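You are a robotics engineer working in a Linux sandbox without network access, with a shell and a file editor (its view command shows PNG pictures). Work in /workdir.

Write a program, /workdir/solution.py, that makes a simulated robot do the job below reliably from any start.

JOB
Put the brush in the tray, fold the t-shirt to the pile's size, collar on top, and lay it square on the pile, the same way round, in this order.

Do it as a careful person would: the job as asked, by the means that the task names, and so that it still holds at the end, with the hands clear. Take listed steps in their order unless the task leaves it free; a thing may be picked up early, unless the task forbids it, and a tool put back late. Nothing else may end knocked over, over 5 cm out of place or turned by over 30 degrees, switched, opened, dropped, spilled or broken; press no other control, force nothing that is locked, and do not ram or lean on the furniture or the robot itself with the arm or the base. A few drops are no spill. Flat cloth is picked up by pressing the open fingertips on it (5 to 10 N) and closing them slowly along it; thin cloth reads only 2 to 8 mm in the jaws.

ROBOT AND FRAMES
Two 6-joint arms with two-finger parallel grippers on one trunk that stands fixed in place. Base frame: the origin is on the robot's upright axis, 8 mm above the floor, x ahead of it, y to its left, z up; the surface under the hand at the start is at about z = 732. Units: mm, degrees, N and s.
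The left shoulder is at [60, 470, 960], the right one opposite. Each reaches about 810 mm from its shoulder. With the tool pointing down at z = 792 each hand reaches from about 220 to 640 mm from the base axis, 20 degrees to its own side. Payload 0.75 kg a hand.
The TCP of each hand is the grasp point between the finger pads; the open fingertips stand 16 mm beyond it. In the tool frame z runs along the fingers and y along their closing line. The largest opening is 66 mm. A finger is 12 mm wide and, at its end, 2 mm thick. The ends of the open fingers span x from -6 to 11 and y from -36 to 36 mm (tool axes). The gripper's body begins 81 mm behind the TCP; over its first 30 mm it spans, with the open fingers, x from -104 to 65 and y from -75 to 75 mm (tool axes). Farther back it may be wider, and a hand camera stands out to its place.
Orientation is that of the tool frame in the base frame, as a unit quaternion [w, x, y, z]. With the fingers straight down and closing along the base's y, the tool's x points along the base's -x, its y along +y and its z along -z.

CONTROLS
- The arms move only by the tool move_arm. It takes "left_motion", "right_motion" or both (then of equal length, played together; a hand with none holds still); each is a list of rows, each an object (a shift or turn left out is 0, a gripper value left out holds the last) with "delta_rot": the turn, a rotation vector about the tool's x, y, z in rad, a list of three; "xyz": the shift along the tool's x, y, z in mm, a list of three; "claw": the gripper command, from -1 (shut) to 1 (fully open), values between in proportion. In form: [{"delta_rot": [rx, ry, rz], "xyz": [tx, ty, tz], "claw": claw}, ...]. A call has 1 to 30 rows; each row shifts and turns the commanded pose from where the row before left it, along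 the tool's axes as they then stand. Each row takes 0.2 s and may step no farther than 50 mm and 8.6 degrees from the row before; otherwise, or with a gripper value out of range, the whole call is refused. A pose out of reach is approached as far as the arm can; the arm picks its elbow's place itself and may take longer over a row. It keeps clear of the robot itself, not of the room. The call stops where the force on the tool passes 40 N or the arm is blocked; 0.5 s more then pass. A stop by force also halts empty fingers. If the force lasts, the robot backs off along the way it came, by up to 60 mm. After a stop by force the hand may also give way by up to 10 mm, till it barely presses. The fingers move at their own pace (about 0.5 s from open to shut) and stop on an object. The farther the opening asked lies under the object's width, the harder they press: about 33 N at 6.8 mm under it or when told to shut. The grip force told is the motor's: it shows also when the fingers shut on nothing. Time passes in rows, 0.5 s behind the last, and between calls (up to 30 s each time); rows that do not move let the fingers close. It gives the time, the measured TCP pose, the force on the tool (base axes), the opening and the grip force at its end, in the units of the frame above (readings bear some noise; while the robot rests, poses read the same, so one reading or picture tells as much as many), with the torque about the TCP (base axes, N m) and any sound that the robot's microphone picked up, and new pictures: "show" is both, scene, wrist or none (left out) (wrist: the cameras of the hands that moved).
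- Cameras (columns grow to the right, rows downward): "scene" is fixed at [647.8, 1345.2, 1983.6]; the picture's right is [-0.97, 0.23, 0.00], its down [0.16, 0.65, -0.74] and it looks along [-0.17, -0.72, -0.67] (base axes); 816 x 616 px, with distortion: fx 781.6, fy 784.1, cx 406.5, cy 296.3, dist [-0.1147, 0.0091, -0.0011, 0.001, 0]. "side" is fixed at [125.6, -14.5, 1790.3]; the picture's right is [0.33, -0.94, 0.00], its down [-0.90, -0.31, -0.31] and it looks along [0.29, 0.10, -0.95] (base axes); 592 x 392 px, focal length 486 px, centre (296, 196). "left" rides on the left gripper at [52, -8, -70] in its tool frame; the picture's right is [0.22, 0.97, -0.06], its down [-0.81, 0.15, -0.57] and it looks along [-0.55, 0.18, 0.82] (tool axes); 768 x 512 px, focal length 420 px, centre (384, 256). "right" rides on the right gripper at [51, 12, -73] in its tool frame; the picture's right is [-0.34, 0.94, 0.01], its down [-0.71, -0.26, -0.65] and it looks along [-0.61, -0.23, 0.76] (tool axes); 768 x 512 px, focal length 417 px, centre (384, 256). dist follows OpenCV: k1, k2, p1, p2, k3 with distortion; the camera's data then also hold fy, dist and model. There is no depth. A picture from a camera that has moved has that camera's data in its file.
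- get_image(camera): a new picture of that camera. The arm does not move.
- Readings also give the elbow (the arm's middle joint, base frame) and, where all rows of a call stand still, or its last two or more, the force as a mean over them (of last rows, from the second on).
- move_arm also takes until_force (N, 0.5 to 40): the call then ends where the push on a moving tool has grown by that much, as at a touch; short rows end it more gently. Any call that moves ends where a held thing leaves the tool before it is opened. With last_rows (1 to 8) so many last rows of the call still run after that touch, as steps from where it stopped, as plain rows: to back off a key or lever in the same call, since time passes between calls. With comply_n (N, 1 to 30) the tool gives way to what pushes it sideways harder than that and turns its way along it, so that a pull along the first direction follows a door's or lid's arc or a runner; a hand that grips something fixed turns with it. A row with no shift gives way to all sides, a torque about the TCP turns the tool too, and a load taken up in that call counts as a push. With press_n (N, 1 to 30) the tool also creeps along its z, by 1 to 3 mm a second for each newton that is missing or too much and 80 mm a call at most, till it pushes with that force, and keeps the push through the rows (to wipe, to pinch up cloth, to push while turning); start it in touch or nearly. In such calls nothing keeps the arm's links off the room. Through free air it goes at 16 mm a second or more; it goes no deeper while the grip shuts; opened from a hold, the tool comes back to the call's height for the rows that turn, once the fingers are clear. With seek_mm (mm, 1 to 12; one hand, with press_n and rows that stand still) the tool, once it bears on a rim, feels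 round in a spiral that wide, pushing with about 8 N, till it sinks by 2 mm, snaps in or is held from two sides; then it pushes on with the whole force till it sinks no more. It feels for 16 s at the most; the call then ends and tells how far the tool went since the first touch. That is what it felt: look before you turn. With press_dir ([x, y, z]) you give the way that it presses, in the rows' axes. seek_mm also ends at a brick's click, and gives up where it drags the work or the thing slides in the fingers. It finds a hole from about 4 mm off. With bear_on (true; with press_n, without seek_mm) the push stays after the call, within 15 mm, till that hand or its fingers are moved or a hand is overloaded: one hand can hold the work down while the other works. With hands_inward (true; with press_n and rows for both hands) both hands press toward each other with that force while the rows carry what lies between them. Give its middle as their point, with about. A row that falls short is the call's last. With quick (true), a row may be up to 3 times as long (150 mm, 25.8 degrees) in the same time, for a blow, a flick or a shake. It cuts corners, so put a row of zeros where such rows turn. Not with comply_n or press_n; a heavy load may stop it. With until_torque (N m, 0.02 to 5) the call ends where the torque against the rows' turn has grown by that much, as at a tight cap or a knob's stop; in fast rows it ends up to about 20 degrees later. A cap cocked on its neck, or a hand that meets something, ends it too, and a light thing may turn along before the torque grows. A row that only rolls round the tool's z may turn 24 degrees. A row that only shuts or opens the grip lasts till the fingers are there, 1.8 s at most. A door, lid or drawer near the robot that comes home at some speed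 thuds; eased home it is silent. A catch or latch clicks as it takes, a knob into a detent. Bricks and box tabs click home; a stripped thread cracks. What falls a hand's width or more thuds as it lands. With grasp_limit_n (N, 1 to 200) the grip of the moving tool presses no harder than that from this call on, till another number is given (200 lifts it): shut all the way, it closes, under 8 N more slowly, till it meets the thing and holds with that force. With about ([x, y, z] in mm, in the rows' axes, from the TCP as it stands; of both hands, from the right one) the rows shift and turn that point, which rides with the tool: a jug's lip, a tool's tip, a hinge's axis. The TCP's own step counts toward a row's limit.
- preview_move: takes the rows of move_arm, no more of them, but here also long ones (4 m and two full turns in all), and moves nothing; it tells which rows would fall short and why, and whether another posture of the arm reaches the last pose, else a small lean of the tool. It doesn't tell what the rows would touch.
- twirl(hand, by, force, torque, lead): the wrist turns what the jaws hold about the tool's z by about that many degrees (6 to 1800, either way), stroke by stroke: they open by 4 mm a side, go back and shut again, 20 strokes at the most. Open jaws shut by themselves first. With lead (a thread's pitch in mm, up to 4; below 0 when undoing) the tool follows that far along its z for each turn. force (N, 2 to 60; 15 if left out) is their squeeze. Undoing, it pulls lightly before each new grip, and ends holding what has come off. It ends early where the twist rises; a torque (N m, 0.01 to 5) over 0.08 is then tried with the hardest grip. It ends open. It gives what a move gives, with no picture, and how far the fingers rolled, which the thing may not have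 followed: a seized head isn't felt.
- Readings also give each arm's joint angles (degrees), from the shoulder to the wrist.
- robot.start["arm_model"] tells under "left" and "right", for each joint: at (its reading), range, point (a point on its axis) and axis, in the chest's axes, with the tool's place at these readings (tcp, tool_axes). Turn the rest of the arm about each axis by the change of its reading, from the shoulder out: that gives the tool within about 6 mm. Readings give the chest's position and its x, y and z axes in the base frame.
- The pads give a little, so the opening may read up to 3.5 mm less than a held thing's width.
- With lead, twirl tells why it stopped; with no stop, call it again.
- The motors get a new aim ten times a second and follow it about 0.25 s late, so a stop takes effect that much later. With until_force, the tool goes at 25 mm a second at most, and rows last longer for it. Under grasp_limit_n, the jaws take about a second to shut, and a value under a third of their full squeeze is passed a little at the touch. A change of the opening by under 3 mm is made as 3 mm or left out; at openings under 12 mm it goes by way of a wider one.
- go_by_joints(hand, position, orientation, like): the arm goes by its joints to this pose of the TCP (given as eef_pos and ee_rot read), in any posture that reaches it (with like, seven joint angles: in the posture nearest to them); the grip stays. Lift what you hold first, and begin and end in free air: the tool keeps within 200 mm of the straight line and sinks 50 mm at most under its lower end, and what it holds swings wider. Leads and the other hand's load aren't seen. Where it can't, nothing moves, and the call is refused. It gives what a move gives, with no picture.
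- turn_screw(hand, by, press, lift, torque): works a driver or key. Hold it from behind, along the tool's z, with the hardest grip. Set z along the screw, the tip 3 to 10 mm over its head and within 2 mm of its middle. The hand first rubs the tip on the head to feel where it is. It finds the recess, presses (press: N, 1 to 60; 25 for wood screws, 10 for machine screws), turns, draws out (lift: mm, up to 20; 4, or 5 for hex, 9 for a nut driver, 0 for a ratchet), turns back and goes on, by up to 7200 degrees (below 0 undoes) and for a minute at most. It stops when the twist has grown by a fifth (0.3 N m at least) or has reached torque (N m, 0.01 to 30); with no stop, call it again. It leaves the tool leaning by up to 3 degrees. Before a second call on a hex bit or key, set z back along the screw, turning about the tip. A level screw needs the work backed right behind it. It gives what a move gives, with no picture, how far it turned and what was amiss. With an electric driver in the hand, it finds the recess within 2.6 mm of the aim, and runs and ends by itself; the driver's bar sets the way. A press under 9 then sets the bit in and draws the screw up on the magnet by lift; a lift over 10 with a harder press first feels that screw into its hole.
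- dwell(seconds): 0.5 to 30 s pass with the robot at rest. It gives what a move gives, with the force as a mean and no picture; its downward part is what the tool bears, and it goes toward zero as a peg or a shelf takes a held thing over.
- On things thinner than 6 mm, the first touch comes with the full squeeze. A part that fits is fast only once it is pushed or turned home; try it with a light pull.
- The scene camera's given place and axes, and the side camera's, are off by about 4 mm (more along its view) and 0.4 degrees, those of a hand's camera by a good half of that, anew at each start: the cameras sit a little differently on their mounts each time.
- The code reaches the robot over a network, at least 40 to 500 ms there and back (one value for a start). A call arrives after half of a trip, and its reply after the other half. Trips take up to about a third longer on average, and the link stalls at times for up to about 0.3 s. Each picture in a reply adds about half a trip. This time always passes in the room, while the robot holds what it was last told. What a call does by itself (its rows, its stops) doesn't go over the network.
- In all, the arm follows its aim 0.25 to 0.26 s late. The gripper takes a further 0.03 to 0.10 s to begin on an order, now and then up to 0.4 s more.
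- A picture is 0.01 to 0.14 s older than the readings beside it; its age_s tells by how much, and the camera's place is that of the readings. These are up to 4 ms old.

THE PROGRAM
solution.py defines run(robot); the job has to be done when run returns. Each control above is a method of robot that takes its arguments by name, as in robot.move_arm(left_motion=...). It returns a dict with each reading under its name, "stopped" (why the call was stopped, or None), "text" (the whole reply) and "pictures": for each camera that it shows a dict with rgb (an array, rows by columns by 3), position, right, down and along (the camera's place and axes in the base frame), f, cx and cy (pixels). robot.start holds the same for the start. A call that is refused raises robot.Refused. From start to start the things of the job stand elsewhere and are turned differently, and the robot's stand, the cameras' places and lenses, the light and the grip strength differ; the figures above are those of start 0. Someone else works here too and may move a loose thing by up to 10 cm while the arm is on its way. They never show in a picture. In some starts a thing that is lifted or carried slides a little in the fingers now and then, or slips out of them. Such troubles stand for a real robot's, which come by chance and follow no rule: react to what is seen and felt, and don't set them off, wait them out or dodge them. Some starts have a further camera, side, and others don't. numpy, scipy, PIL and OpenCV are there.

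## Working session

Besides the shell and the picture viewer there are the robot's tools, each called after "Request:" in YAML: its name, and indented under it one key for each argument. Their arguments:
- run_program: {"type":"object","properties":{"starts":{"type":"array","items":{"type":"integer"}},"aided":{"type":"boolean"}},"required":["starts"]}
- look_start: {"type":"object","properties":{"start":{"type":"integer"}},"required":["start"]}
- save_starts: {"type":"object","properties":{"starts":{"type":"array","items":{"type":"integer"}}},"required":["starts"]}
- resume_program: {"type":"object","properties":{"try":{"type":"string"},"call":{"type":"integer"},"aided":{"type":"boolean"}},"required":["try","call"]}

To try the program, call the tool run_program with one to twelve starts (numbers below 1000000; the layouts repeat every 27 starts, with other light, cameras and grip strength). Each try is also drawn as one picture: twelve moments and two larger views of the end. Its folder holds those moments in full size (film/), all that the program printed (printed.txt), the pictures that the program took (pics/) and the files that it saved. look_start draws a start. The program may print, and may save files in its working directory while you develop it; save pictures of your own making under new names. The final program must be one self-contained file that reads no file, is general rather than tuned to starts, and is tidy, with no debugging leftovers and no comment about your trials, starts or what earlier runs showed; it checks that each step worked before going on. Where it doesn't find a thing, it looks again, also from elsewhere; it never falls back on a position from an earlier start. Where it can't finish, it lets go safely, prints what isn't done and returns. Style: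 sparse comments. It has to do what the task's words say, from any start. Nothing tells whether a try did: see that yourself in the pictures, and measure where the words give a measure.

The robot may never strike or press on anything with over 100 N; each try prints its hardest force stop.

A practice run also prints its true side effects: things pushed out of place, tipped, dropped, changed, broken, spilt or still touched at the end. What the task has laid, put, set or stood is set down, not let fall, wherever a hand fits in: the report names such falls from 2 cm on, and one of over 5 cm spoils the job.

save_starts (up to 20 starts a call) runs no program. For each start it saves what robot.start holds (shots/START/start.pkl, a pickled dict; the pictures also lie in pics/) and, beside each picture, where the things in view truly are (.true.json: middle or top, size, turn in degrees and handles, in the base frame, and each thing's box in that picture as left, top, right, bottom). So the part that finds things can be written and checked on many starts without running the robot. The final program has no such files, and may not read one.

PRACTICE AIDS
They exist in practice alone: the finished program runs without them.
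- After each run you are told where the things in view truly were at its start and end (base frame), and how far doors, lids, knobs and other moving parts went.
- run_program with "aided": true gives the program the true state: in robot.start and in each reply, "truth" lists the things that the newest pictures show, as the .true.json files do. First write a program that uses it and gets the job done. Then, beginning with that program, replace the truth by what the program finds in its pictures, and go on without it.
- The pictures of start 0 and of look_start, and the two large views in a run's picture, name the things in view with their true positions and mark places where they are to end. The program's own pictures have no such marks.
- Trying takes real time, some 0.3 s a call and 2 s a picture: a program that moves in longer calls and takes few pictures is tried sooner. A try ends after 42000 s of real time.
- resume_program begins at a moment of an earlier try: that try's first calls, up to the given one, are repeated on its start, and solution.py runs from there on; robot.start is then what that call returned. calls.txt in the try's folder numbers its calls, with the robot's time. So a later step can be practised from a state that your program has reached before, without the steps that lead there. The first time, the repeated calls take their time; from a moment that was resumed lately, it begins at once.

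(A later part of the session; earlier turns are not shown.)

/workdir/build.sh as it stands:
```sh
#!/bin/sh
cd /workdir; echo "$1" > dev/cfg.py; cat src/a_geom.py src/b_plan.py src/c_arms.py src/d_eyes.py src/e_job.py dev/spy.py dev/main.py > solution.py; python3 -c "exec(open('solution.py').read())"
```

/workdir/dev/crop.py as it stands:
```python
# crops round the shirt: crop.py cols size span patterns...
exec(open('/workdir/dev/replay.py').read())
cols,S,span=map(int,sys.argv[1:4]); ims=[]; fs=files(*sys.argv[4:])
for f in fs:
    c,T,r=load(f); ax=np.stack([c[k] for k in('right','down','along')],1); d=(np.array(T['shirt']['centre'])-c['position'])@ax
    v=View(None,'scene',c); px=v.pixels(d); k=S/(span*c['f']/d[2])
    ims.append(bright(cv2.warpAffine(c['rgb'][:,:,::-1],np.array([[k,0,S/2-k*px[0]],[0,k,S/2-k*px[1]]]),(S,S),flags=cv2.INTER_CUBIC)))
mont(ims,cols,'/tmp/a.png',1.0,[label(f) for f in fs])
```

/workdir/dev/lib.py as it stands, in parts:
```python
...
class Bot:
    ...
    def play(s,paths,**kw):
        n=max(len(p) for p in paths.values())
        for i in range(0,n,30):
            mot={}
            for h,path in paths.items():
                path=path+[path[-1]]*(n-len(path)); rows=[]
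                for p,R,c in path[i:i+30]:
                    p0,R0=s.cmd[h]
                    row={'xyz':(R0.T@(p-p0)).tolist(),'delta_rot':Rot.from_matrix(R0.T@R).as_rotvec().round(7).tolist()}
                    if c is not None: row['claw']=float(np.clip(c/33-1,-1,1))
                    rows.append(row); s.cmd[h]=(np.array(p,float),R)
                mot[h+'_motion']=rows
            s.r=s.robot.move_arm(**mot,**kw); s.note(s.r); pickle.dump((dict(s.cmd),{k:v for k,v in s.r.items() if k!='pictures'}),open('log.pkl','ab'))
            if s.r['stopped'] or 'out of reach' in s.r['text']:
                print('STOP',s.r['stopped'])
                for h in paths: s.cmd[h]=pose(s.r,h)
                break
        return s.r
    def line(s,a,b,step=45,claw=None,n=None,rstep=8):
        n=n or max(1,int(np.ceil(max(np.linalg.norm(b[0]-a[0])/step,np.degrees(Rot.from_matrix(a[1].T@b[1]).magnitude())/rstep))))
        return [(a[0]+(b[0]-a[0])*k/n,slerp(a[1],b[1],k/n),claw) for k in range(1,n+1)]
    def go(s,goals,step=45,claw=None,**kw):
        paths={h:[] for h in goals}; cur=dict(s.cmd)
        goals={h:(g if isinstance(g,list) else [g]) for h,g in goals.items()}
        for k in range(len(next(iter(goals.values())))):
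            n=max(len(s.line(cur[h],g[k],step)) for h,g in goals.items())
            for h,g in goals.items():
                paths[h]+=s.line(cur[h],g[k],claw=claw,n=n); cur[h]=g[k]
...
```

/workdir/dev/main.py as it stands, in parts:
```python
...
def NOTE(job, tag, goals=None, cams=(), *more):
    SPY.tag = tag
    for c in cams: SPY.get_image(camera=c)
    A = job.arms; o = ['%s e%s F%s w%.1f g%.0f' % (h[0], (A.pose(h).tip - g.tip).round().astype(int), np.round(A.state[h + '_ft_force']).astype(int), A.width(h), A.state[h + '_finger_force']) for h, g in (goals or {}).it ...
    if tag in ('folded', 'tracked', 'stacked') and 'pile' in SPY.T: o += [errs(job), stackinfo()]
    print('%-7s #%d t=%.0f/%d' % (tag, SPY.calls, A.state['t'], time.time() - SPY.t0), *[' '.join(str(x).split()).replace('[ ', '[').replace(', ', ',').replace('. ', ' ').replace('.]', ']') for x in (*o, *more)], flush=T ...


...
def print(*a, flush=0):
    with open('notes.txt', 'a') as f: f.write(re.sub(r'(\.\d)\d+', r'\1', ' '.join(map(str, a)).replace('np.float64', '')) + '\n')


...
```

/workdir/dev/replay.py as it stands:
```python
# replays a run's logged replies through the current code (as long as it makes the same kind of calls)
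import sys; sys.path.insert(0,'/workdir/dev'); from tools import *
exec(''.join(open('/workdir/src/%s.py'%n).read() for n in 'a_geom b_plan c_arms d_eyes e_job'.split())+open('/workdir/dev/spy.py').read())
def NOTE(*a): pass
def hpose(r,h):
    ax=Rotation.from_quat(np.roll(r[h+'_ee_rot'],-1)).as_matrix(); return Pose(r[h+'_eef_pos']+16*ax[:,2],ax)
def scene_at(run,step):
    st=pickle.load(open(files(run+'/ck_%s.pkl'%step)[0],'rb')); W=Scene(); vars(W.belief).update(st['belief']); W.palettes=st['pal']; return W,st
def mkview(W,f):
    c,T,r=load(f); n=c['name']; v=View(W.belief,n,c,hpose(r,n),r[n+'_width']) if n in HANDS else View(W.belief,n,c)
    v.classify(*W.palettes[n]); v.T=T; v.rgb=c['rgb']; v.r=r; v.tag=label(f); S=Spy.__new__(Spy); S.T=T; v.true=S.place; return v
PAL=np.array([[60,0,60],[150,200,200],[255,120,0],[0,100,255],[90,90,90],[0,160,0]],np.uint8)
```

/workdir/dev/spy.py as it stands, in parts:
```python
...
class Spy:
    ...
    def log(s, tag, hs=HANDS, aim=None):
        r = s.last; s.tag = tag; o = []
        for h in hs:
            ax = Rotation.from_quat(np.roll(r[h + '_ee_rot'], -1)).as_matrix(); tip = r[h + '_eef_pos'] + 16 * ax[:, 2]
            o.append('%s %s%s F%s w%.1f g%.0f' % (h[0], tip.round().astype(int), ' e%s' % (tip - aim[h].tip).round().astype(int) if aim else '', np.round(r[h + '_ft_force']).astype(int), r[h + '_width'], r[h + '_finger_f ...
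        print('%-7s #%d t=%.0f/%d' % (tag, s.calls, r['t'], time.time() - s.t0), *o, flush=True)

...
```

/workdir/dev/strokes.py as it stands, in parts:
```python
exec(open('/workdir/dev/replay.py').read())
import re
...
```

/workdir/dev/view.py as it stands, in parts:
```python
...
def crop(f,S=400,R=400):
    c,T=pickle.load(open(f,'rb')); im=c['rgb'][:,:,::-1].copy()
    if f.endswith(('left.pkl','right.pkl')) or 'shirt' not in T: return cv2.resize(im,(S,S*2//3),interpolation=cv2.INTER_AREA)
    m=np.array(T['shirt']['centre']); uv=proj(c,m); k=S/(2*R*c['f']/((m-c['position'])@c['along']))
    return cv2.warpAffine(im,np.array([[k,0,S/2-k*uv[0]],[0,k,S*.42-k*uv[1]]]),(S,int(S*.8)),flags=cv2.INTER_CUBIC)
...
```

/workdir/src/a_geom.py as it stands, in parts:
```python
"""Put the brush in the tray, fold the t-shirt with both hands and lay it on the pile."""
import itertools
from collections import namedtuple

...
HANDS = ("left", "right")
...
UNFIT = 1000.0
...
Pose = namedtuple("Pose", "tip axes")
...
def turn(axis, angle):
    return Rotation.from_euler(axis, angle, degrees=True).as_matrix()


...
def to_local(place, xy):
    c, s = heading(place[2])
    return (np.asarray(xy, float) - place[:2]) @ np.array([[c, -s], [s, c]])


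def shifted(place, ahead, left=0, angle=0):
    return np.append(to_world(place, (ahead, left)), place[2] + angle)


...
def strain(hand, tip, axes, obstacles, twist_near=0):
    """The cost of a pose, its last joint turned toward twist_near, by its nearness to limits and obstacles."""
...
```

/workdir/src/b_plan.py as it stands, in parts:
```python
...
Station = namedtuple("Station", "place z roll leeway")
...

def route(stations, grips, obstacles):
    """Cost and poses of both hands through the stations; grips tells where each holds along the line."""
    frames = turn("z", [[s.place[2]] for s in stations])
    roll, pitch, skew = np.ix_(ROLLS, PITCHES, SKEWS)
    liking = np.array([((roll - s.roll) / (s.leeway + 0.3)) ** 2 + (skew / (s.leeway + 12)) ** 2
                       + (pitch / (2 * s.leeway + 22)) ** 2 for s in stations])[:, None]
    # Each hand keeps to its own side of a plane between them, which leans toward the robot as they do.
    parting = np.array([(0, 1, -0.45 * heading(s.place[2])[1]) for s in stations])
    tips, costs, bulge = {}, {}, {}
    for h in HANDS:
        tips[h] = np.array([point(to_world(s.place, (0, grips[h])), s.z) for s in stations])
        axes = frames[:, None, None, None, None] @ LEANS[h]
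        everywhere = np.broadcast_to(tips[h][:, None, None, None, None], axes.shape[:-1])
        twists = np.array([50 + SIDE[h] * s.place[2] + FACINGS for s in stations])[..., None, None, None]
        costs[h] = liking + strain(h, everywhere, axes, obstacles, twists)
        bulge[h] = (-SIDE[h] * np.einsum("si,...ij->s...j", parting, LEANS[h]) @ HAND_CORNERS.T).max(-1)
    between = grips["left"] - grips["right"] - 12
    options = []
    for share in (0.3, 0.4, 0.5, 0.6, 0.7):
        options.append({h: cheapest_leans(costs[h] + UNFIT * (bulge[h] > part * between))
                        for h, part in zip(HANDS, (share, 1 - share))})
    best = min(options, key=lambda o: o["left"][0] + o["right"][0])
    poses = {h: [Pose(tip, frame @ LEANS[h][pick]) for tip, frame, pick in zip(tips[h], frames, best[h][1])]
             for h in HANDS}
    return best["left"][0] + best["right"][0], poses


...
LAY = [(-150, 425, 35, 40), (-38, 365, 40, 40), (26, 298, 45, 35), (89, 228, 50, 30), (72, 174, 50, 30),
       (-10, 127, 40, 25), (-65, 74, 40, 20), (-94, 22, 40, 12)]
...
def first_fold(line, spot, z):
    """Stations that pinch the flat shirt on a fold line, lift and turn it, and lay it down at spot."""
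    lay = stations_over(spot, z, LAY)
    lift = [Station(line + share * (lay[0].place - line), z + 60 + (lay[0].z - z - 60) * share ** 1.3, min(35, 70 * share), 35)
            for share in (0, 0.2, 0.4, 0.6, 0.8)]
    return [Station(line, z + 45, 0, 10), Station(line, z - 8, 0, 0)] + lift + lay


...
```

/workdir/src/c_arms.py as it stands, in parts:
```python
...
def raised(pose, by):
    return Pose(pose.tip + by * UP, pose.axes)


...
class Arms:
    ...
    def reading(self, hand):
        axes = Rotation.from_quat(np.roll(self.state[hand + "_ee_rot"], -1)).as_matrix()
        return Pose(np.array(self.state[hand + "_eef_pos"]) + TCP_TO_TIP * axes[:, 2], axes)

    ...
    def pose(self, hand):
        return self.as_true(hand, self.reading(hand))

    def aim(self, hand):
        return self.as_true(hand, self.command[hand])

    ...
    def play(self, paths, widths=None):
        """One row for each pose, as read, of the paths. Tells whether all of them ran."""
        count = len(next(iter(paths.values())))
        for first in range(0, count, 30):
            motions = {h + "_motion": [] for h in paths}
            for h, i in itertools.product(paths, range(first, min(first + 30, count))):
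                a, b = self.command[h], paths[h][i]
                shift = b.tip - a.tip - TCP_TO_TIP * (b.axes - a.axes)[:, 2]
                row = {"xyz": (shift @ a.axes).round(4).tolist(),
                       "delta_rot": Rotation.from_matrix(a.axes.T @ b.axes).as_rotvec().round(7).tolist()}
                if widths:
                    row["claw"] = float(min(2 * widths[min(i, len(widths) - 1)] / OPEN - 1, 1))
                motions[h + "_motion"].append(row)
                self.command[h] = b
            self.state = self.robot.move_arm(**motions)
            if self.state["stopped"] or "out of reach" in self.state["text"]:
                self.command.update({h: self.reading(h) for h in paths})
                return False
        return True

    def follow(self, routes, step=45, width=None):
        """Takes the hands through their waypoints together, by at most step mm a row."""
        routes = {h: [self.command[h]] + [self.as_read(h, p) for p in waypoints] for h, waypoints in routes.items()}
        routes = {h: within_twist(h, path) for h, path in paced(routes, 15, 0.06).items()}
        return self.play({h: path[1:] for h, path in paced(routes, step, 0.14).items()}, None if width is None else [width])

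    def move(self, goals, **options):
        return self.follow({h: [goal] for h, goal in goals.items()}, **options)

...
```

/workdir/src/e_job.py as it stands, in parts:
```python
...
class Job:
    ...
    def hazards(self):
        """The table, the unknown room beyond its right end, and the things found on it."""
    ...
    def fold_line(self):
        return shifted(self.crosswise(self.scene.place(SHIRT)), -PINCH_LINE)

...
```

```bash
cd /workdir; python3 - <<'E'
p='src/c_arms.py'; s=open(p).read()
s=s.replace('''                self.command.update({h: self.reading(h) for h in paths})
                return False
        return True
''','''                for h in paths:
                    self.restart(h)
                return False
        return True

    def restart(self, hand):
        """After a broken-off move the commanded pose is not known; this sets it to where the hand is."""
        self.command[hand] = self.reading(hand)
        position, orientation, like = (list(self.state[hand + key]) for key in ("_eef_pos", "_ee_rot", "_joint angles"))
        with contextlib.suppress(self.robot.Refused):
            self.state = self.robot.go_by_joints(hand=hand, position=position, orientation=orientation, like=like)
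''')
open(p,'w').write(s)
p='src/a_geom.py'; s=open(p).read()
s=s.replace("import itertools\n","import contextlib\nimport itertools\n",1)
open(p,'w').write(s)
E
cat > dev/exp.py <<'E'
def shape_note(job,tag,cams=('scene','side')):
    SPY.tag=tag
    for c in cams: SPY.get_image(camera=c)
    s=SPY.T['shirt']; zt=SPY.T['tray']['foot_top_z'][0]
    f=lambda p:str([[*(to_local(job.spot,q[:2])*(1,job.collar_side)).round().astype(int).tolist(),int(q[2]-zt)] for q in p]).replace(' ','')
    print(tag,SPY.calls,int(time.time()-SPY.t0),f(s['corners']),'own',f(s['own_corners']),'neck',f([s['neck']]),'top',s['top_z']-zt)
def EXP(job):
    A=job.arms; z=job.scene.table; grips={'left':95,'right':-112}
    for h in HANDS:
        a=A.reading(h); n=SPY.calls; t=A.state['t']; A.restart(h); b=A.reading(h)
        print(h,SPY.calls-n,A.state['t']-t,(b.tip-a.tip).round(1),np.degrees(Rotation.from_matrix(a.axes.T@b.axes).magnitude()),A.state[h+'_ft_force'])
    poses=route(first_fold(job.fold_line(),job.spot,z),grips,job.hazards())[1]
    for i in range(-len(LAY),0):
        g={h:p[i] for h,p in poses.items()}; A.move(g,step=35); NOTE(job,'st',g); shape_note(job,'s%d'%(i+8),('scene','side','right'))
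E
./build.sh "dict(exp=1,resume=('023_start1','fold_shirt'))"; sed -n 74,79p runs/023_start1/calls.txt | cut -c1-100
```

```text
74 113.2 s get_image
75 113.8 s get_image
76 118.1 s move_arm
77 120.0 s dwell
78 122.8 s move_arm
79 125.7 s move_arm
```

Request:
resume_program:
  try: "023_start1"
  call: 77
  aided: true

```text
start 1: the program ran to its end; ended at 147 s after 34 calls; force stops 0; side effects: work tee is still touched; picture: runs/024_start1/film.png
truly, at the start (base frame, mm): brush middle [708.0, -141.0, 763.0], turned 135.0 degrees; tray top [243.0, 384.0, 747.0], turned -89.0 degrees; blue work t-shirt middle [383.0, 57.0, 748.0], its own corners (two of the hem, then the upper outer ends) [[244.0, -160.0, 745.0], [236.0, 268.0, 746.0], [343.0, 375.0, 746.0], [355.0, -263.0, 746.0]], the middle of its top edge [235.0, 54.0, 752.0], 59% lying open; tray middle [243.0, 384.0, 755.0], turned -89.0 degrees; folded blue work t-shirt middle [356.0, -409.0, 775.0], turned -85.0 degrees; folded blue work t-shirt middle [372.0, -415.0, 754.0], turned -88.0 degrees; spray bottle middle [772.0, 85.0, 878.0], turned 40.0 degrees
truly, at the end (base frame, mm): brush middle [250.0, 391.0, 767.0], turned 1.0 degrees; tray top [243.0, 384.0, 747.0], turned -89.0 degrees; blue work t-shirt middle [465.0, 118.0, 762.0], its own corners (two of the hem, then the upper outer ends) [[408.0, 249.0, 749.0], [409.0, 242.0, 744.0], [418.0, 137.0, 744.0], [515.0, 166.0, 758.0]], the middle of its top edge [450.0, 258.0, 758.0], 22% lying open; tray middle [243.0, 384.0, 755.0], turned -89.0 degrees; spray bottle middle [772.0, 85.0, 878.0], turned 40.0 degrees; folded blue work t-shirt middle [356.0, -409.0, 775.0], turned -85.0 degrees; folded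 blue work t-shirt middle [372.0, -415.0, 754.0], turned -88.0 degrees
```

```bash
cd /workdir; cat runs/024_start1/notes.txt | sed 's/ t=[0-9/]*//; s/ w[0-9.]* g[0-9]*//g'; cd dev; python3 crop.py 4 300 560 '024*/snap*_s[0-7]_scene*' '024*/snap*_s[0345]_side*'
```

```text
left 1 1.0 [ 0.  -1.1 -1.6] 0.2 [-0.1, -1.7, 2.6]
right 1 1.1 [-0.4  1.4 -5.5] 0.7 [-0.3, 0.4, 1.4]
st      #88 l e[-2 -2 -11] F[-4 4 -6] r e[-3 5 -22] F[-2 0 -6]
s0 91 65 [[-148,167,258],[-176,140,109],[-163,-140,414],[-78,-94,110]] own [[-165,145,352],[-168,141,98],[-124,37,6],[-170,46,247]] neck [[-153,147,323]] top 441.0
st      #92 l e[-2 -4 -4] F[0 -3 3] r e[-4 2 -18] F[-7 -9 -4]
s1 95 117 [[-29,164,205],[-65,135,68],[-54,-142,358],[34,-96,69]] own [[-48,141,298],[-56,137,46],[-57,28,1],[-53,43,192]] neck [[-36,143,270]] top 385.0
st      #96 l e[-4 -4 -4] F[0 -3 3] r e[-7 2 -17] F[-10 -11 -3]
s2 99 163 [[28,164,140],[-39,133,14],[9,-141,292],[76,-86,54]] own [[14,141,231],[-38,133,2],[-57,27,1],[6,43,125]] neck [[24,144,204]] top 318.0
st      #100 l e[-9 -3 -12] F[-8 2 -1] r e[-10 3 -19] F[-8 -12 1]
s3 103 204 [[82,160,190],[-37,133,2],[69,-140,219],[104,-129,178]] own [[71,141,152],[-37,133,2],[-57,27,1],[63,39,49]] neck [[81,142,124]] top 239.0
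st      #104 l e[-2 0 -4] F[2 -2 3] r e[-8 3 -16] F[-9 -7 0]
s4 107 244 [[116,153,17],[-38,132,2],[54,-140,169],[116,-122,74]] own [[67,143,105],[-38,132,2],[-57,27,1],[64,39,10]] neck [[86,140,77]] top 193.0
st      #108 l e[0 -3 -12] F[6 -6 -3] r e[-6 -3 -28] F[9 12 -4]
s5 111 294 [[111,155,12],[-39,133,2],[-26,-145,112],[96,-125,44]] own [[-2,141,53],[-39,133,2],[-57,27,1],[63,40,9]] neck [[53,140,45]] top 139.0
st      #112 l e[2 -2 -2] F[2 -3 3] r e[-6 -3 -22] F[7 10 -4]
s6 115 339 [[89,154,20],[-76,132,79],[-79,-145,64],[73,-123,23]] own [[-40,138,13],[-39,133,2],[-57,27,1],[57,35,10]] neck [[24,139,29]] top 96.0
st      #116 l e[1 -1 -1] F[1 -3 3] r e[-4 -1 -6] F[2 2 3]
s7 119 393 [[71,151,17],[-104,133,35],[-106,-144,30],[64,-120,22]] own [[-38,137,6],[-39,130,1],[-57,27,1],[44,30,15]] neck [[5,135,15]] top 47.0
```

View /tmp/a.png

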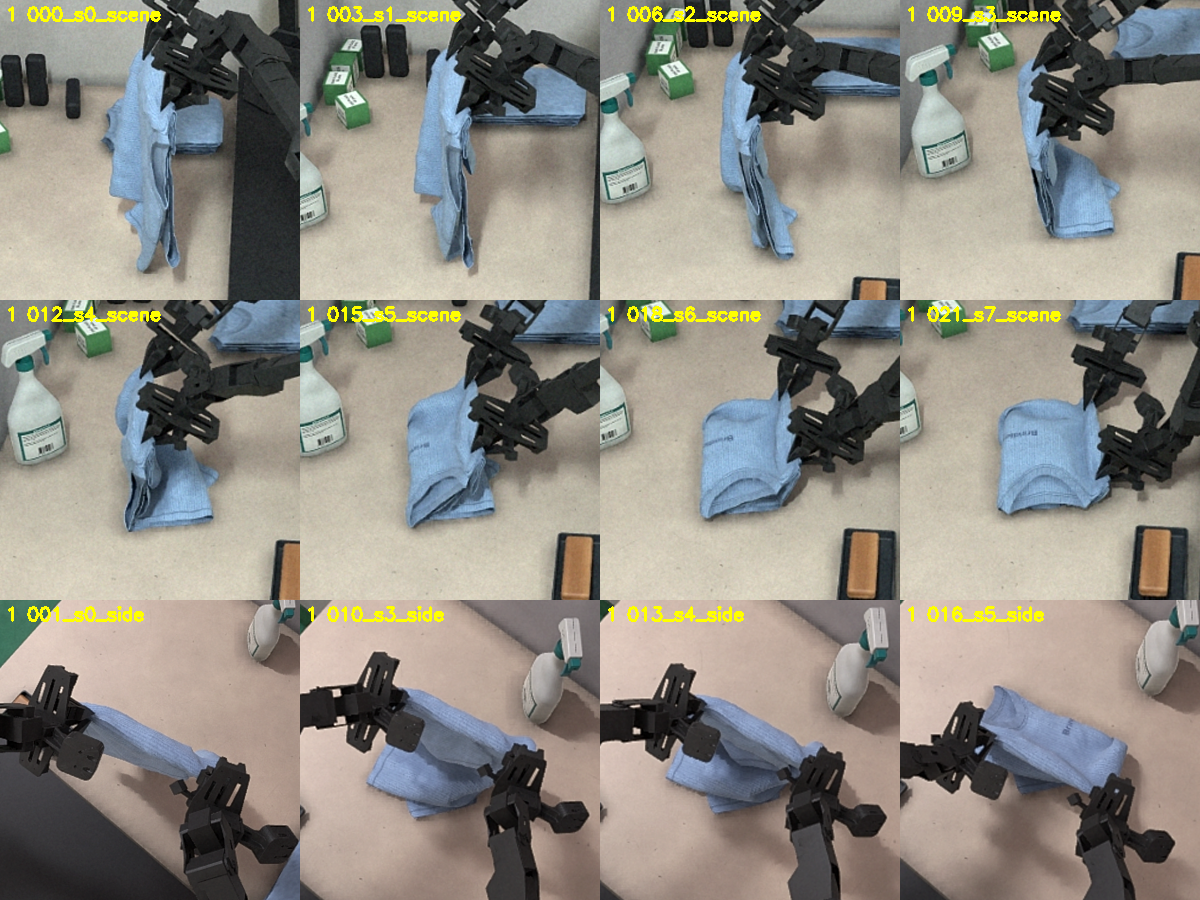

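```bash
cd /workdir; python3 - <<'E'
s=open('dev/exp.py').read(); a=s.index('def EXP'); open('dev/exp0.py','w').write(s[:a])
E
cat > dev/exp.py <<'E'
exec(open('/workdir/dev/exp0.py').read())
def EXP(job):
    A=job.arms; z=job.scene.table; grips={'left':95,'right':-112}
    for h in HANDS: A.restart(h)
    F=turn('z',job.spot[2]); base={h:A.aim(h) for h in HANDS}; base['right']=raised(base['right'],36); base['left']=raised(base['left'],18)
    for h in HANDS: print(h,(F.T@base[h].axes*100).T.round().tolist())
    for name,roll,skew,spread,pitch in (('base',0,0,0,0),('spread',0,0,14,0),('roll',-35,0,6,0),('skew-',-35,-30,6,0),('skew+',-35,30,6,0),('pitch',-35,0,6,-25),('back',0,0,6,0)):
        g=dict(base); p=base['right']
        g['right']=Pose(p.tip+F@(0,-spread,0),F@turn('z',skew)@turn('x',-pitch)@turn('y',-roll)@F.T@p.axes)
        A.move(g); SPY.dwell(seconds=.5); NOTE(job,'st',g); shape_note(job,name,('scene',))
E
```

```text
(no output)
```

Request:
resume_program:
  try: "023_start1"
  call: 77
  aided: true

```text
start 1: the program ran to its end; ended at 153 s after 29 calls; force stops 0; side effects: work tee is still touched; picture: runs/025_start1/film.png
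truly, at the start (base frame, mm): brush middle [708.0, -141.0, 763.0], turned 135.0 degrees; tray top [243.0, 384.0, 747.0], turned -89.0 degrees; blue work t-shirt middle [383.0, 57.0, 748.0], its own corners (two of the hem, then the upper outer ends) [[244.0, -160.0, 745.0], [236.0, 268.0, 746.0], [343.0, 375.0, 746.0], [355.0, -263.0, 746.0]], the middle of its top edge [235.0, 54.0, 752.0], 59% lying open; tray middle [243.0, 384.0, 755.0], turned -89.0 degrees; folded blue work t-shirt middle [356.0, -409.0, 775.0], turned -85.0 degrees; folded blue work t-shirt middle [372.0, -415.0, 754.0], turned -88.0 degrees; spray bottle middle [772.0, 85.0, 878.0], turned 40.0 degrees
truly, at the end (base frame, mm): brush middle [250.0, 391.0, 767.0], turned 1.0 degrees; blue work t-shirt middle [342.0, 81.0, 1033.0], its own corners (two of the hem, then the upper outer ends) [[282.0, 216.0, 1101.0], [279.0, 197.0, 847.0], [354.0, 104.0, 759.0], [310.0, 114.0, 1000.0]], the middle of its top edge [295.0, 219.0, 1071.0], 7% lying open
```

```bash
cd /workdir; d=$(ls -d runs/* | tail -1); echo $d; cat $d/notes.txt | sed 's/ t=[0-9/]*//; s/ w[0-9.]* g[0-9]*//g; s/ neck.*//' | cut -c1-220
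```

```text
runs/025_start1
left [[18.0, 94.0, -28.0], [86.0, -2.0, 51.0], [48.0, -33.0, -81.0]]
right [[-11.0, 99.0, 11.0], [78.0, 2.0, 63.0], [62.0, 16.0, -77.0]]
st      #89 l e[0 -1 -10] F[-4 5 -6] r e[-1 1 -15] F[-5 -10 -9]
base 90 53 [[-147,156,268],[-169,139,376],[-164,-139,442],[-74,-102,138]] own [[-167,140,364],[-173,122,110],[-131,11,23],[-171,33,264]]
st      #92 l e[0 -1 -9] F[-2 5 -8] r e[-3 11 -21] F[5 15 7]
spread 93 86 [[-146,160,269],[-178,129,121],[-162,-143,434],[-75,-99,130]] own [[-166,141,364],[-171,130,110],[-127,23,19],[-170,38,262]]
   ! 94 spread ['right hand out of reach, approached as far as the arm can: row 4 (row 4: the arm is stretched; short by 3.0 mm and 6.0 degrees)']
st      #97 l e[0 -2 -12] F[1 0 3] r e[-1 9 -31] F[7 10 4]
roll 98 155 [[-151,171,269],[-175,150,120],[-178,-124,349],[-83,-89,126]] own [[-164,144,364],[-168,151,110],[-132,48,11],[-174,47,256]]
   ! 99 roll ['right hand out of reach, approached as far as the arm can: row 2 (row 2: the arm is stretched; short by 3.0 mm and 4.0 degrees)']
st      #102 l e[-1 -1 -15] F[0 -1 3] r e[-2 9 -36] F[2 2 3]
skew- 103 216 [[-151,170,266],[-176,151,117],[-165,-137,418],[-86,-95,110]] own [[-167,145,361],[-169,152,107],[-131,47,8],[-170,46,253]]
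   ! 104 skew- ['right hand out of reach, approached as far as the arm can: row 2 (row 2: the arm is stretched; short by 6.0 mm and 7.0 degrees)']
st      #107 l e[-1 -2 -18] F[0 -1 4] r e[-4 9 -43] F[-3 -5 -2]
skew+ 108 272 [[-152,173,264],[-177,155,115],[-186,-122,341],[-91,-91,115]] own [[-166,146,359],[-169,156,105],[-135,53,5],[-173,49,249]]
st      #110 l e[1 -4 -15] F[1 -2 -5] r e[1 7 -23] F[10 14 8]
pitch 111 314 [[-146,155,263],[-168,137,371],[-156,-141,425],[-89,-107,129]] own [[-167,138,358],[-161,126,104],[-135,11,16],[-178,25,262]]
st      #113 l e[1 -3 -15] F[0 -1 -4] r e[3 7 -21] F[7 14 8]
back 114 365 [[-150,155,262],[-182,120,115],[-161,-140,438],[-71,-115,130]] own [[-168,138,358],[-176,121,104],[-127,11,16],[-167,32,257]]
```

```bash
cd /workdir/dev; cat > hang.py <<'E'
exec(open('/workdir/dev/replay.py').read())
for run in sys.argv[1:]:
    W,st=scene_at(run,'fold_shirt'); spot=st['job']['spot']; side=st['job']['collar_side']; zt=W.table; last=None
    f=lambda p:str([[*(to_local(spot,q[:2])*(1,side)).round().astype(int).tolist(),int(q[2]-zt)] for q in p]).replace(' ','')
    print(run,side)
    for n,k,r in log(run)[:st['calls']]:
        s=[t for t in r.get('truth',[]) if t['name']=='blue work t-shirt']
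        if s and s[0]['top_z']>zt+70 and s[0]!=last and r['t']<135: last=s[0]; print('  ',r['t'],n[:5],f(last['corners']),f(last['own_corners']))
E
python3 hang.py 017_start0 022_start5 022_start24 023_start1 023_start16 023_start9 | cut -c1-200
```

```text
017_start0 1
022_start5 -1
   100.6 move_ [[-173,-134,332],[-147,163,384],[-134,162,252],[-105,-136,109]] [[-156,131,96],[-156,133,322],[-158,21,215],[-118,23,5]]
   104.1 move_ [[16,-83,1],[14,139,12],[118,170,84],[119,-126,146]] [[19,139,1],[91,139,153],[88,36,41],[-34,15,0]]
022_start24 -1
   92.2 move_ [[-156,-131,377],[-156,166,116],[-128,179,265],[-104,-98,89]] [[-149,167,106],[-153,143,329],[-191,19,239],[-119,66,6]]
   95.0 move_ [[16,-87,4],[-1,139,2],[131,171,85],[114,-124,130]] [[12,140,0],[95,142,147],[86,21,49],[-48,38,1]]
023_start1 1
   118.1 move_ [[-140,166,260],[-171,136,428],[-164,-139,417],[-77,-93,114]] [[-163,144,354],[-160,139,100],[-120,34,7],[-167,44,249]]
   120.0 dwell [[-146,165,260],[-174,138,111],[-163,-141,418],[-77,-95,114]] [[-164,143,355],[-167,139,101],[-123,35,7],[-170,43,250]]
   122.8 move_ [[99,160,73],[-8,129,6],[3,-96,6],[108,-125,193]] [[78,143,165],[3,130,1],[-70,21,5],[66,39,63]]
023_start16 1
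   101.6 move_ [[-140,167,262],[-153,160,393],[-161,-142,425],[-89,-113,119]] [[-162,140,354],[-163,139,102],[-117,41,7],[-163,35,249]]
   103.3 dwell [[-148,165,261],[-177,134,111],[-162,-143,425],[-89,-116,108]] [[-165,139,354],[-170,136,101],[-120,40,6],[-168,35,250]]
   106.1 move_ [[105,165,72],[-12,129,8],[1,-88,6],[109,-130,149]] [[77,142,160],[-3,130,0],[-74,27,3],[86,36,58]]
023_start9 -1
   95.2 move_ [[-157,-141,410],[-172,145,110],[-132,164,260],[-87,-117,99]] [[-164,146,102],[-156,135,348],[-166,31,252],[-111,40,5]]
   96.8 dwell [[-158,-142,411],[-176,142,110],[-136,164,260],[-92,-120,99]] [[-167,145,102],[-157,134,349],[-168,30,252],[-111,41,4]]
   99.8 move_ [[-8,-88,2],[-13,140,1],[100,164,66],[114,-135,105]] [[-1,140,-1],[84,140,152],[82,32,59],[-78,30,0]]
```

```bash
cd /workdir; cat >> dev/exp0.py <<'E'
def try_lay(job,name,rows,grips,step=35,first=False,z=None):
    """rows: ahead, height, roll, leeway, lateral (toward collar), tilt (bottom hand higher)"""
    A=job.arms; z=z or job.scene.table; s=job.collar_side; rows=[tuple(r)+(0,)*(6-len(r)) for r in rows]; bottom=HANDS[s>0]
    pre=[] if first else [(-80,80,40,30,0,0),(-70,250,40,40,0,0)]
    st=[Station(shifted(job.spot,r[0],s*r[4]),z+r[1],r[2],r[3]) for r in pre+rows]
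    c,P=route(st,grips,job.hazards()); n=len(pre)
    for h in HANDS: P[h]=[raised(p,r[5]*(.5 if h==bottom else -.5)) for p,r in zip(P[h],pre+rows)]
    A.follow({h:p[:n+1] for h,p in P.items()},40)
    sag={h:P[h][n].tip[2]-A.pose(h).tip[2]-6 for h in HANDS}
    P={h:[raised(p,sag[h]*min(1,(p.tip[2]-z-60)/200)) for p in P[h]] for h in HANDS}
    A.move({h:p[n] for h,p in P.items()}); shape_note(job,name+'^',())
    A.follow({h:p[n+1:] for h,p in P.items()},step); shape_note(job,name)
B=LAY
def lat(rows,ls,ts=None): return [tuple(r[:4])+(l,t) for r,l,t in zip(rows,ls,ts or [0]*20)]
E
cat > dev/exp.py <<'E'
exec(open('/workdir/dev/exp0.py').read())
def EXP(job):
    A=job.arms; grips={'left':95,'right':-112}
    for h in HANDS: A.restart(h)
    V=dict(latp=lat(B,[-45,-45,-35,-5,0,0,0,0]),
           fwd=[(-90,425,35,40),(40,365,40,40),(100,305,45,35),(108,235,50,30)]+B[4:],
           tilt=lat(B,[-25,-25,-25,-15,-5,0,0,0],[-25,-25,-25,-15,-5,0,0,0]),
           latm=lat(B,[45,45,35,5,0,0,0,0]),
           base=B)
    for i,(n,rows) in enumerate(V.items()): try_lay(job,n,rows,grips,first=i==0)
E
cat > dev/last.sh <<'E'
cd /workdir; d=$(ls -d runs/* | tail -1); echo $d; cat $d/notes.txt | sed 's/ t=[0-9/]*//; s/ out of reach, approached as far as the arm can: row [0-9]*//' | cut -c1-${1:-220}
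E
```

```text
(no output)
```

Request:
resume_program:
  try: "023_start1"
  call: 77
  aided: true

```text
start 1: the program ran to its end; ended at 174 s after 27 calls; force stops 0; side effects: work tee is still touched; picture: runs/026_start1/film.png
truly, at the start (base frame, mm): brush middle [708.0, -141.0, 763.0], turned 135.0 degrees; tray top [243.0, 384.0, 747.0], turned -89.0 degrees; blue work t-shirt middle [383.0, 57.0, 748.0], its own corners (two of the hem, then the upper outer ends) [[244.0, -160.0, 745.0], [236.0, 268.0, 746.0], [343.0, 375.0, 746.0], [355.0, -263.0, 746.0]], the middle of its top edge [235.0, 54.0, 752.0], 59% lying open; tray middle [243.0, 384.0, 755.0], turned -89.0 degrees; folded blue work t-shirt middle [356.0, -409.0, 775.0], turned -85.0 degrees; folded blue work t-shirt middle [372.0, -415.0, 754.0], turned -88.0 degrees; spray bottle middle [772.0, 85.0, 878.0], turned 40.0 degrees
truly, at the end (base frame, mm): brush middle [250.0, 391.0, 767.0], turned 1.0 degrees; tray top [243.0, 384.0, 747.0], turned -89.0 degrees; blue work t-shirt middle [481.0, 114.0, 759.0], its own corners (two of the hem, then the upper outer ends) [[401.0, 237.0, 745.0], [451.0, 183.0, 744.0], [440.0, 104.0, 744.0], [520.0, 159.0, 757.0]], the middle of its top edge [444.0, 247.0, 748.0], 22% lying open; tray middle [243.0, 384.0, 755.0], turned -89.0 degrees; spray bottle middle [772.0, 85.0, 878.0], turned 40.0 degrees; folded blue work t-shirt middle [356.0, -409.0, 775.0], turned -85.0 degrees; folded blue work t-shirt middle [372.0, -415.0, 754.0], turned -88.0 degrees
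```

```bash
cd /workdir; sh dev/last.sh; d=$(ls runs | tail -1); cd dev; python3 crop.py 5 260 440 "$d/snap*_scene*" "$d/snap*_side*"
```

```text
runs/026_start1
latp^ 89 104 [[-153,109,393],[-176,85,427],[-187,-157,427],[-70,-111,94]] own [[-166,88,356],[-175,60,104],[-114,-35,17],[-169,-20,257]] neck [[-154,89,327]] top 444.0
latp 92 180 [[100,105,12],[-110,122,30],[-123,-120,25],[111,-110,32]] own [[-48,126,2],[-25,45,1],[-62,-52,1],[45,19,9]] neck [[-4,119,3]] top 59.0
fwd^ 94 239 [[-95,150,394],[-95,150,394],[-127,-116,432],[-20,-81,95]] own [[-109,127,359],[-116,73,111],[-60,-20,28],[-97,14,265]] neck [[-93,126,330]] top 451.0
fwd 97 324 [[139,97,11],[-113,124,31],[-122,-119,25],[163,-99,19]] own [[-52,130,2],[43,45,1],[28,-47,1],[44,26,4]] neck [[-5,127,8]] top 52.0
tilt^ 99 389 [[-159,137,280],[-204,83,133],[-183,-138,414],[-114,-102,379]] own [[-177,108,375],[-194,87,126],[-137,15,24],[-152,17,265]] neck [[-158,115,344]] top 457.0
tilt 102 465 [[112,111,11],[-106,125,35],[-116,-119,25],[110,-94,32]] own [[-59,126,2],[-20,67,2],[-61,-3,1],[53,19,10]] neck [[-8,123,3]] top 56.0
latm^ 104 527 [[-152,194,394],[-175,167,376],[-185,-72,432],[-86,-43,182]] own [[-172,169,364],[-179,111,113],[-134,19,31],[-154,59,264]] neck [[-152,170,330]] top 452.0
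latm 107 605 [[118,104,29],[-111,125,27],[-121,-117,26],[117,-70,34]] own [[-47,129,2],[-10,81,1],[-42,14,1],[44,20,22]] neck [[-4,127,11]] top 60.0
base^ 109 668 [[-153,150,393],[-153,150,393],[-184,-116,434],[-96,-84,176]] own [[-172,126,361],[-181,75,114],[-134,-14,28],[-154,15,263]] neck [[-153,127,328]] top 453.0
base 112 744 [[102,106,33],[-110,124,30],[-119,-117,25],[113,-86,23]] own [[-48,128,2],[-13,63,1],[-44,-11,1],[47,22,14]] neck [[-3,126,5]] top 61.0
```

View /tmp/a.png

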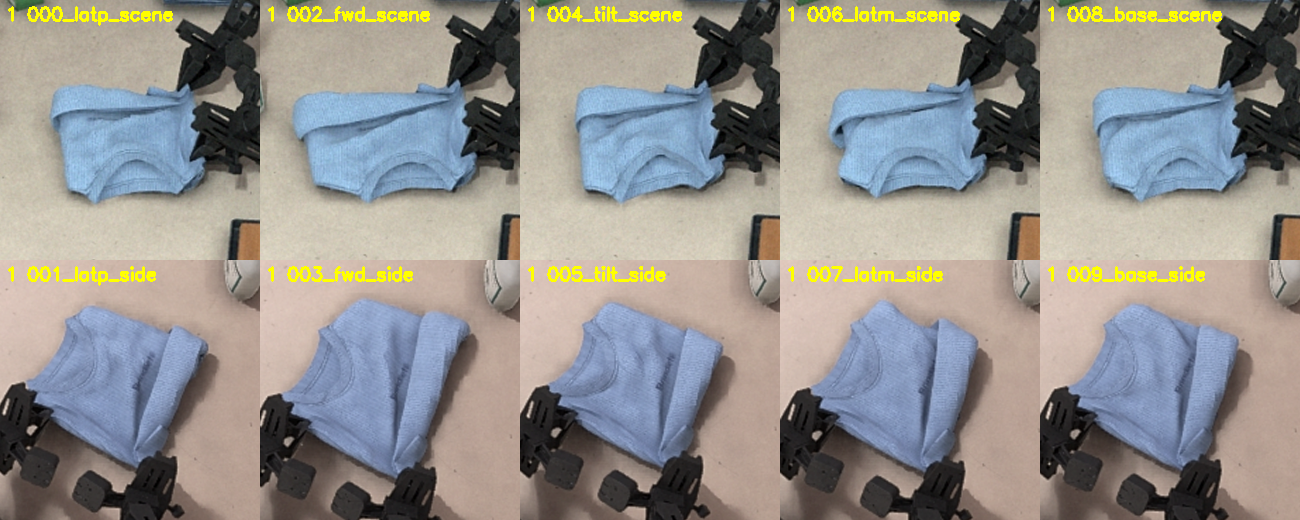

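```bash
cd /workdir; python3 - <<'E'
p='src/b_plan.py'; s=open(p).read()
s=s.replace('''def route(stations, grips, obstacles):
    """Cost and poses of both hands through the stations; grips tells where each holds along the line."""''','''def route(stations, grips, obstacles, facing_as=None):
    """Cost and poses of both hands through the stations; grips tells where each holds along the line."""''')
s=s.replace('''        costs[h] = liking + strain(h, everywhere, axes, obstacles, twists)
''','''        costs[h] = liking + strain(h, everywhere, axes, obstacles, twists)
        if facing_as:
            costs[h][0, axes[0, ..., 0] @ facing_as[h].axes[:, 0] < 0] += 100 * UNFIT
''')
open(p,'w').write(s)
p='dev/exp0.py'; s=open(p).read()
s=s.replace("route(st,grips,job.hazards())","route(st,grips,job.hazards(),A.command)")
open(p,'w').write(s)
E
./build.sh "dict(exp=1,resume=('023_start1','fold_shirt'))"
```

```text
(no output)
```

Request:
resume_program:
  try: "023_start1"
  call: 77
  aided: true

```text
start 1: the program ran to its end; ended at 170 s after 27 calls; force stops 0; side effects: work tee is still touched; picture: runs/027_start1/film.png
truly, at the start (base frame, mm): brush middle [708.0, -141.0, 763.0], turned 135.0 degrees; tray top [243.0, 384.0, 747.0], turned -89.0 degrees; blue work t-shirt middle [383.0, 57.0, 748.0], its own corners (two of the hem, then the upper outer ends) [[244.0, -160.0, 745.0], [236.0, 268.0, 746.0], [343.0, 375.0, 746.0], [355.0, -263.0, 746.0]], the middle of its top edge [235.0, 54.0, 752.0], 59% lying open; tray middle [243.0, 384.0, 755.0], turned -89.0 degrees; folded blue work t-shirt middle [356.0, -409.0, 775.0], turned -85.0 degrees; folded blue work t-shirt middle [372.0, -415.0, 754.0], turned -88.0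 degrees; spray bottle middle [772.0, 85.0, 878.0], turned 40.0 degrees
truly, at the end (base frame, mm): brush middle [250.0, 391.0, 767.0], turned 1.0 degrees; tray top [243.0, 384.0, 747.0], turned -89.0 degrees; blue work t-shirt middle [480.0, 118.0, 757.0], its own corners (two of the hem, then the upper outer ends) [[400.0, 251.0, 745.0], [437.0, 220.0, 744.0], [411.0, 119.0, 744.0], [525.0, 177.0, 753.0]], the middle of its top edge [442.0, 263.0, 752.0], 26% lying open; tray middle [243.0, 384.0, 755.0], turned -89.0 degrees; spray bottle middle [772.0, 85.0, 878.0], turned 40.0 degrees; folded blue work t-shirt middle [356.0, -409.0, 775.0], turned -85.0 degrees; folded blue work t-shirt middle [372.0, -415.0, 754.0], turned -88.0 degrees
```

```bash
cd /workdir; sh dev/last.sh | sed 's/own.*neck//'; d=$(ls runs | tail -1); cd dev; python3 crop.py 5 260 440 "$d/snap*_scene*" "$d/snap*_side*"
```

```text
runs/027_start1
latp^ 89 44 [[-142,117,265],[-174,87,432],[-164,-184,432],[-77,-150,128]]  [[-151,98,331]] top 447.0
latp 92 110 [[68,142,4],[-112,129,32],[-105,-145,28],[112,-122,14]]  [[-1,138,9]] top 56.0
fwd^ 94 163 [[-95,158,396],[-95,158,396],[-105,-143,437],[-31,-119,150]]  [[-95,136,331]] top 449.0
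fwd 97 229 [[140,110,10],[-116,130,35],[-100,-145,30],[164,-129,14]]  [[-4,142,8]] top 49.0
tilt^ 99 283 [[-147,147,282],[-201,107,139],[-166,-165,426],[-95,-133,140]]  [[-154,124,346]] top 460.0
tilt 102 349 [[118,125,13],[-105,134,27],[-101,-143,31],[105,-125,5]]  [[2,139,9]] top 57.0
latm^ 104 399 [[-154,204,400],[-205,140,131],[-168,-95,442],[-87,-93,153]]  [[-154,184,335]] top 451.0
latm 107 466 [[119,130,21],[-112,132,29],[-105,-143,31],[93,-144,35]]  [[-3,144,10]] top 45.0
base^ 109 519 [[-157,159,397],[-205,97,126],[-168,-141,444],[-91,-131,151]]  [[-156,138,332]] top 450.0
base 112 589 [[112,131,11],[-109,130,32],[-104,-142,31],[98,-143,45]]  [[-1,142,9]] top 56.0
```

View /tmp/a.png

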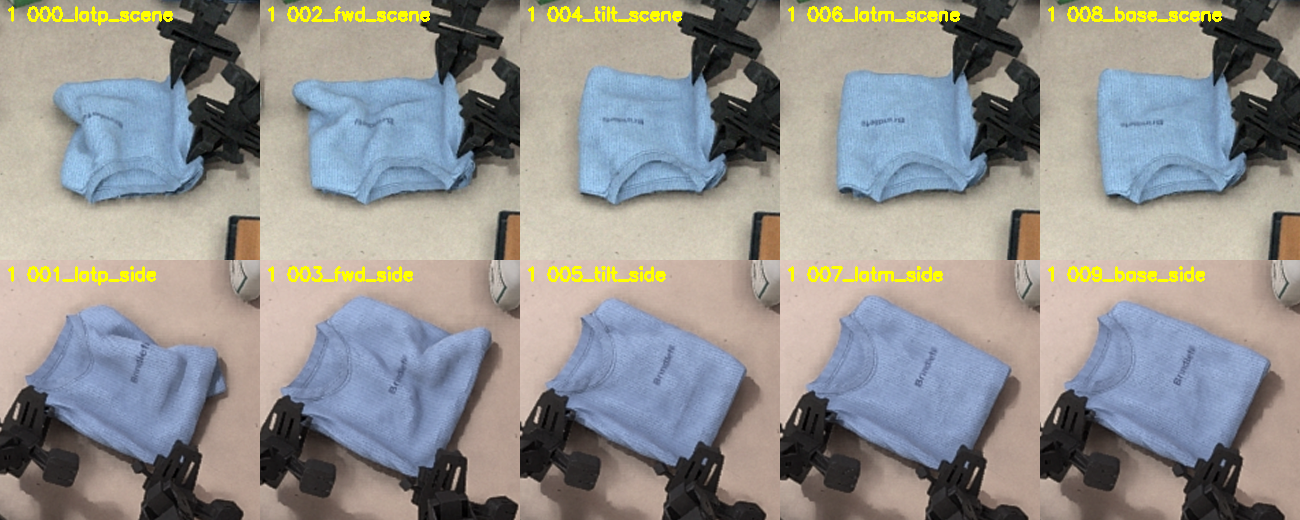

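```bash
cd /workdir; cat > dev/exp.py <<'E'
exec(open('/workdir/dev/exp0.py').read())
def EXP(job):
    A=job.arms; q=open('/workdir/dev/queue.txt').read().split('\n'); open('/workdir/dev/queue.txt','w').write('\n'.join(q[1:]))
    grips,V=eval(q[0])
    for h in HANDS: A.restart(h)
    for i,(n,rows) in enumerate(V.items()): try_lay(job,n,rows,dict(zip(HANDS,grips)),first=i==0)
E
cat > dev/queue.txt <<'E'
(95,-112),dict(latm=lat(B,[45,45,35,5,0,0,0,0]))
(95,-112),dict(base=B,base2=B)
(95,-112),dict(latm25=lat(B,[25,25,18,6,0,0,0,0]),up=lat(B,[12,12,12,6,0,0,0,0],[14,14,14,10,5,0,0,0]))
E
cat > dev/lastn.sh <<'E'
cd /workdir; ds=$(ls runs | tail -$1); for d in $ds; do grep -v '\^' runs/$d/notes.txt | sed 's/ t=[0-9/]*//; s/ out of reach, approached as far as the arm can: row [0-9]*//' | cut -c1-200; a="$a $d/snap*_scene*"; b="$b $d/snap*_side*"; done; cd dev; set -f; python3 crop.py ${2:-5} 250 440 $a $b
E
```

```text
(no output)
```

Request:
resume_program:
  try: "023_start1"
  call: 77
  aided: true

```text
start 1: the program ran to its end; ended at 130 s after 7 calls; force stops 0; side effects: work tee is still touched; picture: runs/028_start1/film.png
truly, at the start (base frame, mm): brush middle [708.0, -141.0, 763.0], turned 135.0 degrees; tray top [243.0, 384.0, 747.0], turned -89.0 degrees; blue work t-shirt middle [383.0, 57.0, 748.0], its own corners (two of the hem, then the upper outer ends) [[244.0, -160.0, 745.0], [236.0, 268.0, 746.0], [343.0, 375.0, 746.0], [355.0, -263.0, 746.0]], the middle of its top edge [235.0, 54.0, 752.0], 59% lying open; tray middle [243.0, 384.0, 755.0], turned -89.0 degrees; folded blue work t-shirt middle [356.0, -409.0, 775.0], turned -85.0 degrees; folded blue work t-shirt middle [372.0, -415.0, 754.0], turned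 -88.0 degrees; spray bottle middle [772.0, 85.0, 878.0], turned 40.0 degrees
truly, at the end (base frame, mm): brush middle [250.0, 391.0, 767.0], turned 1.0 degrees; tray top [243.0, 384.0, 747.0], turned -89.0 degrees; blue work t-shirt middle [463.0, 126.0, 762.0], its own corners (two of the hem, then the upper outer ends) [[400.0, 249.0, 745.0], [429.0, 263.0, 745.0], [397.0, 167.0, 744.0], [513.0, 168.0, 766.0]], the middle of its top edge [439.0, 261.0, 762.0], 22% lying open; tray middle [243.0, 384.0, 755.0], turned -89.0 degrees; spray bottle middle [772.0, 85.0, 878.0], turned 40.0 degrees; folded blue work t-shirt middle [356.0, -409.0, 775.0], turned -85.0 degrees; folded blue work t-shirt middle [372.0, -415.0, 754.0], turned -88.0 degrees
```

Request:
resume_program:
  try: "023_start1"
  call: 77
  aided: true

```text
start 1: the program ran to its end; ended at 140 s after 12 calls; force stops 0; side effects: work tee is still touched; picture: runs/029_start1/film.png
truly, at the start (base frame, mm): brush middle [708.0, -141.0, 763.0], turned 135.0 degrees; tray top [243.0, 384.0, 747.0], turned -89.0 degrees; blue work t-shirt middle [383.0, 57.0, 748.0], its own corners (two of the hem, then the upper outer ends) [[244.0, -160.0, 745.0], [236.0, 268.0, 746.0], [343.0, 375.0, 746.0], [355.0, -263.0, 746.0]], the middle of its top edge [235.0, 54.0, 752.0], 59% lying open; tray middle [243.0, 384.0, 755.0], turned -89.0 degrees; folded blue work t-shirt middle [356.0, -409.0, 775.0], turned -85.0 degrees; folded blue work t-shirt middle [372.0, -415.0, 754.0], turned -88.0 degrees; spray bottle middle [772.0, 85.0, 878.0], turned 40.0 degrees
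truly, at the end (base frame, mm): brush middle [250.0, 391.0, 767.0], turned 1.0 degrees; tray top [243.0, 384.0, 747.0], turned -89.0 degrees; blue work t-shirt middle [474.0, 118.0, 759.0], its own corners (two of the hem, then the upper outer ends) [[396.0, 250.0, 745.0], [438.0, 231.0, 745.0], [409.0, 109.0, 744.0], [518.0, 177.0, 763.0]], the middle of its top edge [442.0, 261.0, 753.0], 24% lying open; tray middle [243.0, 384.0, 755.0], turned -89.0 degrees; spray bottle middle [772.0, 85.0, 878.0], turned 40.0 degrees; folded blue work t-shirt middle [356.0, -409.0, 775.0], turned -85.0 degrees; folded blue work t-shirt middle [372.0, -415.0, 754.0], turned -88.0 degrees
```

Request:
resume_program:
  try: "023_start1"
  call: 77
  aided: true

```text
start 1: the program ran to its end; ended at 141 s after 12 calls; force stops 0; side effects: work tee is still touched; picture: runs/030_start1/film.png
truly, at the start (base frame, mm): brush middle [708.0, -141.0, 763.0], turned 135.0 degrees; tray top [243.0, 384.0, 747.0], turned -89.0 degrees; blue work t-shirt middle [383.0, 57.0, 748.0], its own corners (two of the hem, then the upper outer ends) [[244.0, -160.0, 745.0], [236.0, 268.0, 746.0], [343.0, 375.0, 746.0], [355.0, -263.0, 746.0]], the middle of its top edge [235.0, 54.0, 752.0], 59% lying open; tray middle [243.0, 384.0, 755.0], turned -89.0 degrees; folded blue work t-shirt middle [356.0, -409.0, 775.0], turned -85.0 degrees; folded blue work t-shirt middle [372.0, -415.0, 754.0], turned -88.0 degrees; spray bottle middle [772.0, 85.0, 878.0], turned 40.0 degrees
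truly, at the end (base frame, mm): brush middle [250.0, 391.0, 767.0], turned 1.0 degrees; tray top [243.0, 384.0, 747.0], turned -89.0 degrees; blue work t-shirt middle [480.0, 118.0, 756.0], its own corners (two of the hem, then the upper outer ends) [[394.0, 250.0, 745.0], [439.0, 224.0, 745.0], [419.0, 113.0, 744.0], [517.0, 177.0, 757.0]], the middle of its top edge [441.0, 262.0, 755.0], 27% lying open; tray middle [243.0, 384.0, 755.0], turned -89.0 degrees; spray bottle middle [772.0, 85.0, 878.0], turned 40.0 degrees; folded blue work t-shirt middle [356.0, -409.0, 775.0], turned -85.0 degrees; folded blue work t-shirt middle [372.0, -415.0, 754.0], turned -88.0 degrees
```

```bash
cd /workdir; sh dev/lastn.sh 3
```

```text
latm 92 119 [[117,122,12],[-110,131,40],[-106,-144,29],[74,-85,15]] own [[-45,140,2],[-14,146,2],[-70,61,1],[43,32,23]] neck [[-5,141,19]] top 58.0
base 92 129 [[111,128,16],[-112,128,32],[-105,-145,28],[83,-109,2]] own [[-48,140,2],[-14,121,1],[-70,20,1],[50,36,19]] neck [[-4,138,10]] top 52.0
base2 97 247 [[110,126,8],[-111,131,34],[-105,-144,29],[93,-112,4]] own [[-49,142,2],[-13,112,2],[-73,2,1],[50,39,20]] neck [[-2,140,10]] top 52.0
latm25 92 146 [[113,112,15],[-110,129,33],[-106,-144,28],[95,-135,40]] own [[-47,140,2],[-23,117,2],[-70,23,1],[50,38,14]] neck [[-6,141,9]] top 53.0
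up 97 289 [[93,135,2],[-112,130,34],[-105,-144,30],[116,-142,35]] own [[-51,142,2],[-14,105,2],[-62,3,1],[49,40,14]] neck [[-2,141,12]] top 49.0
```

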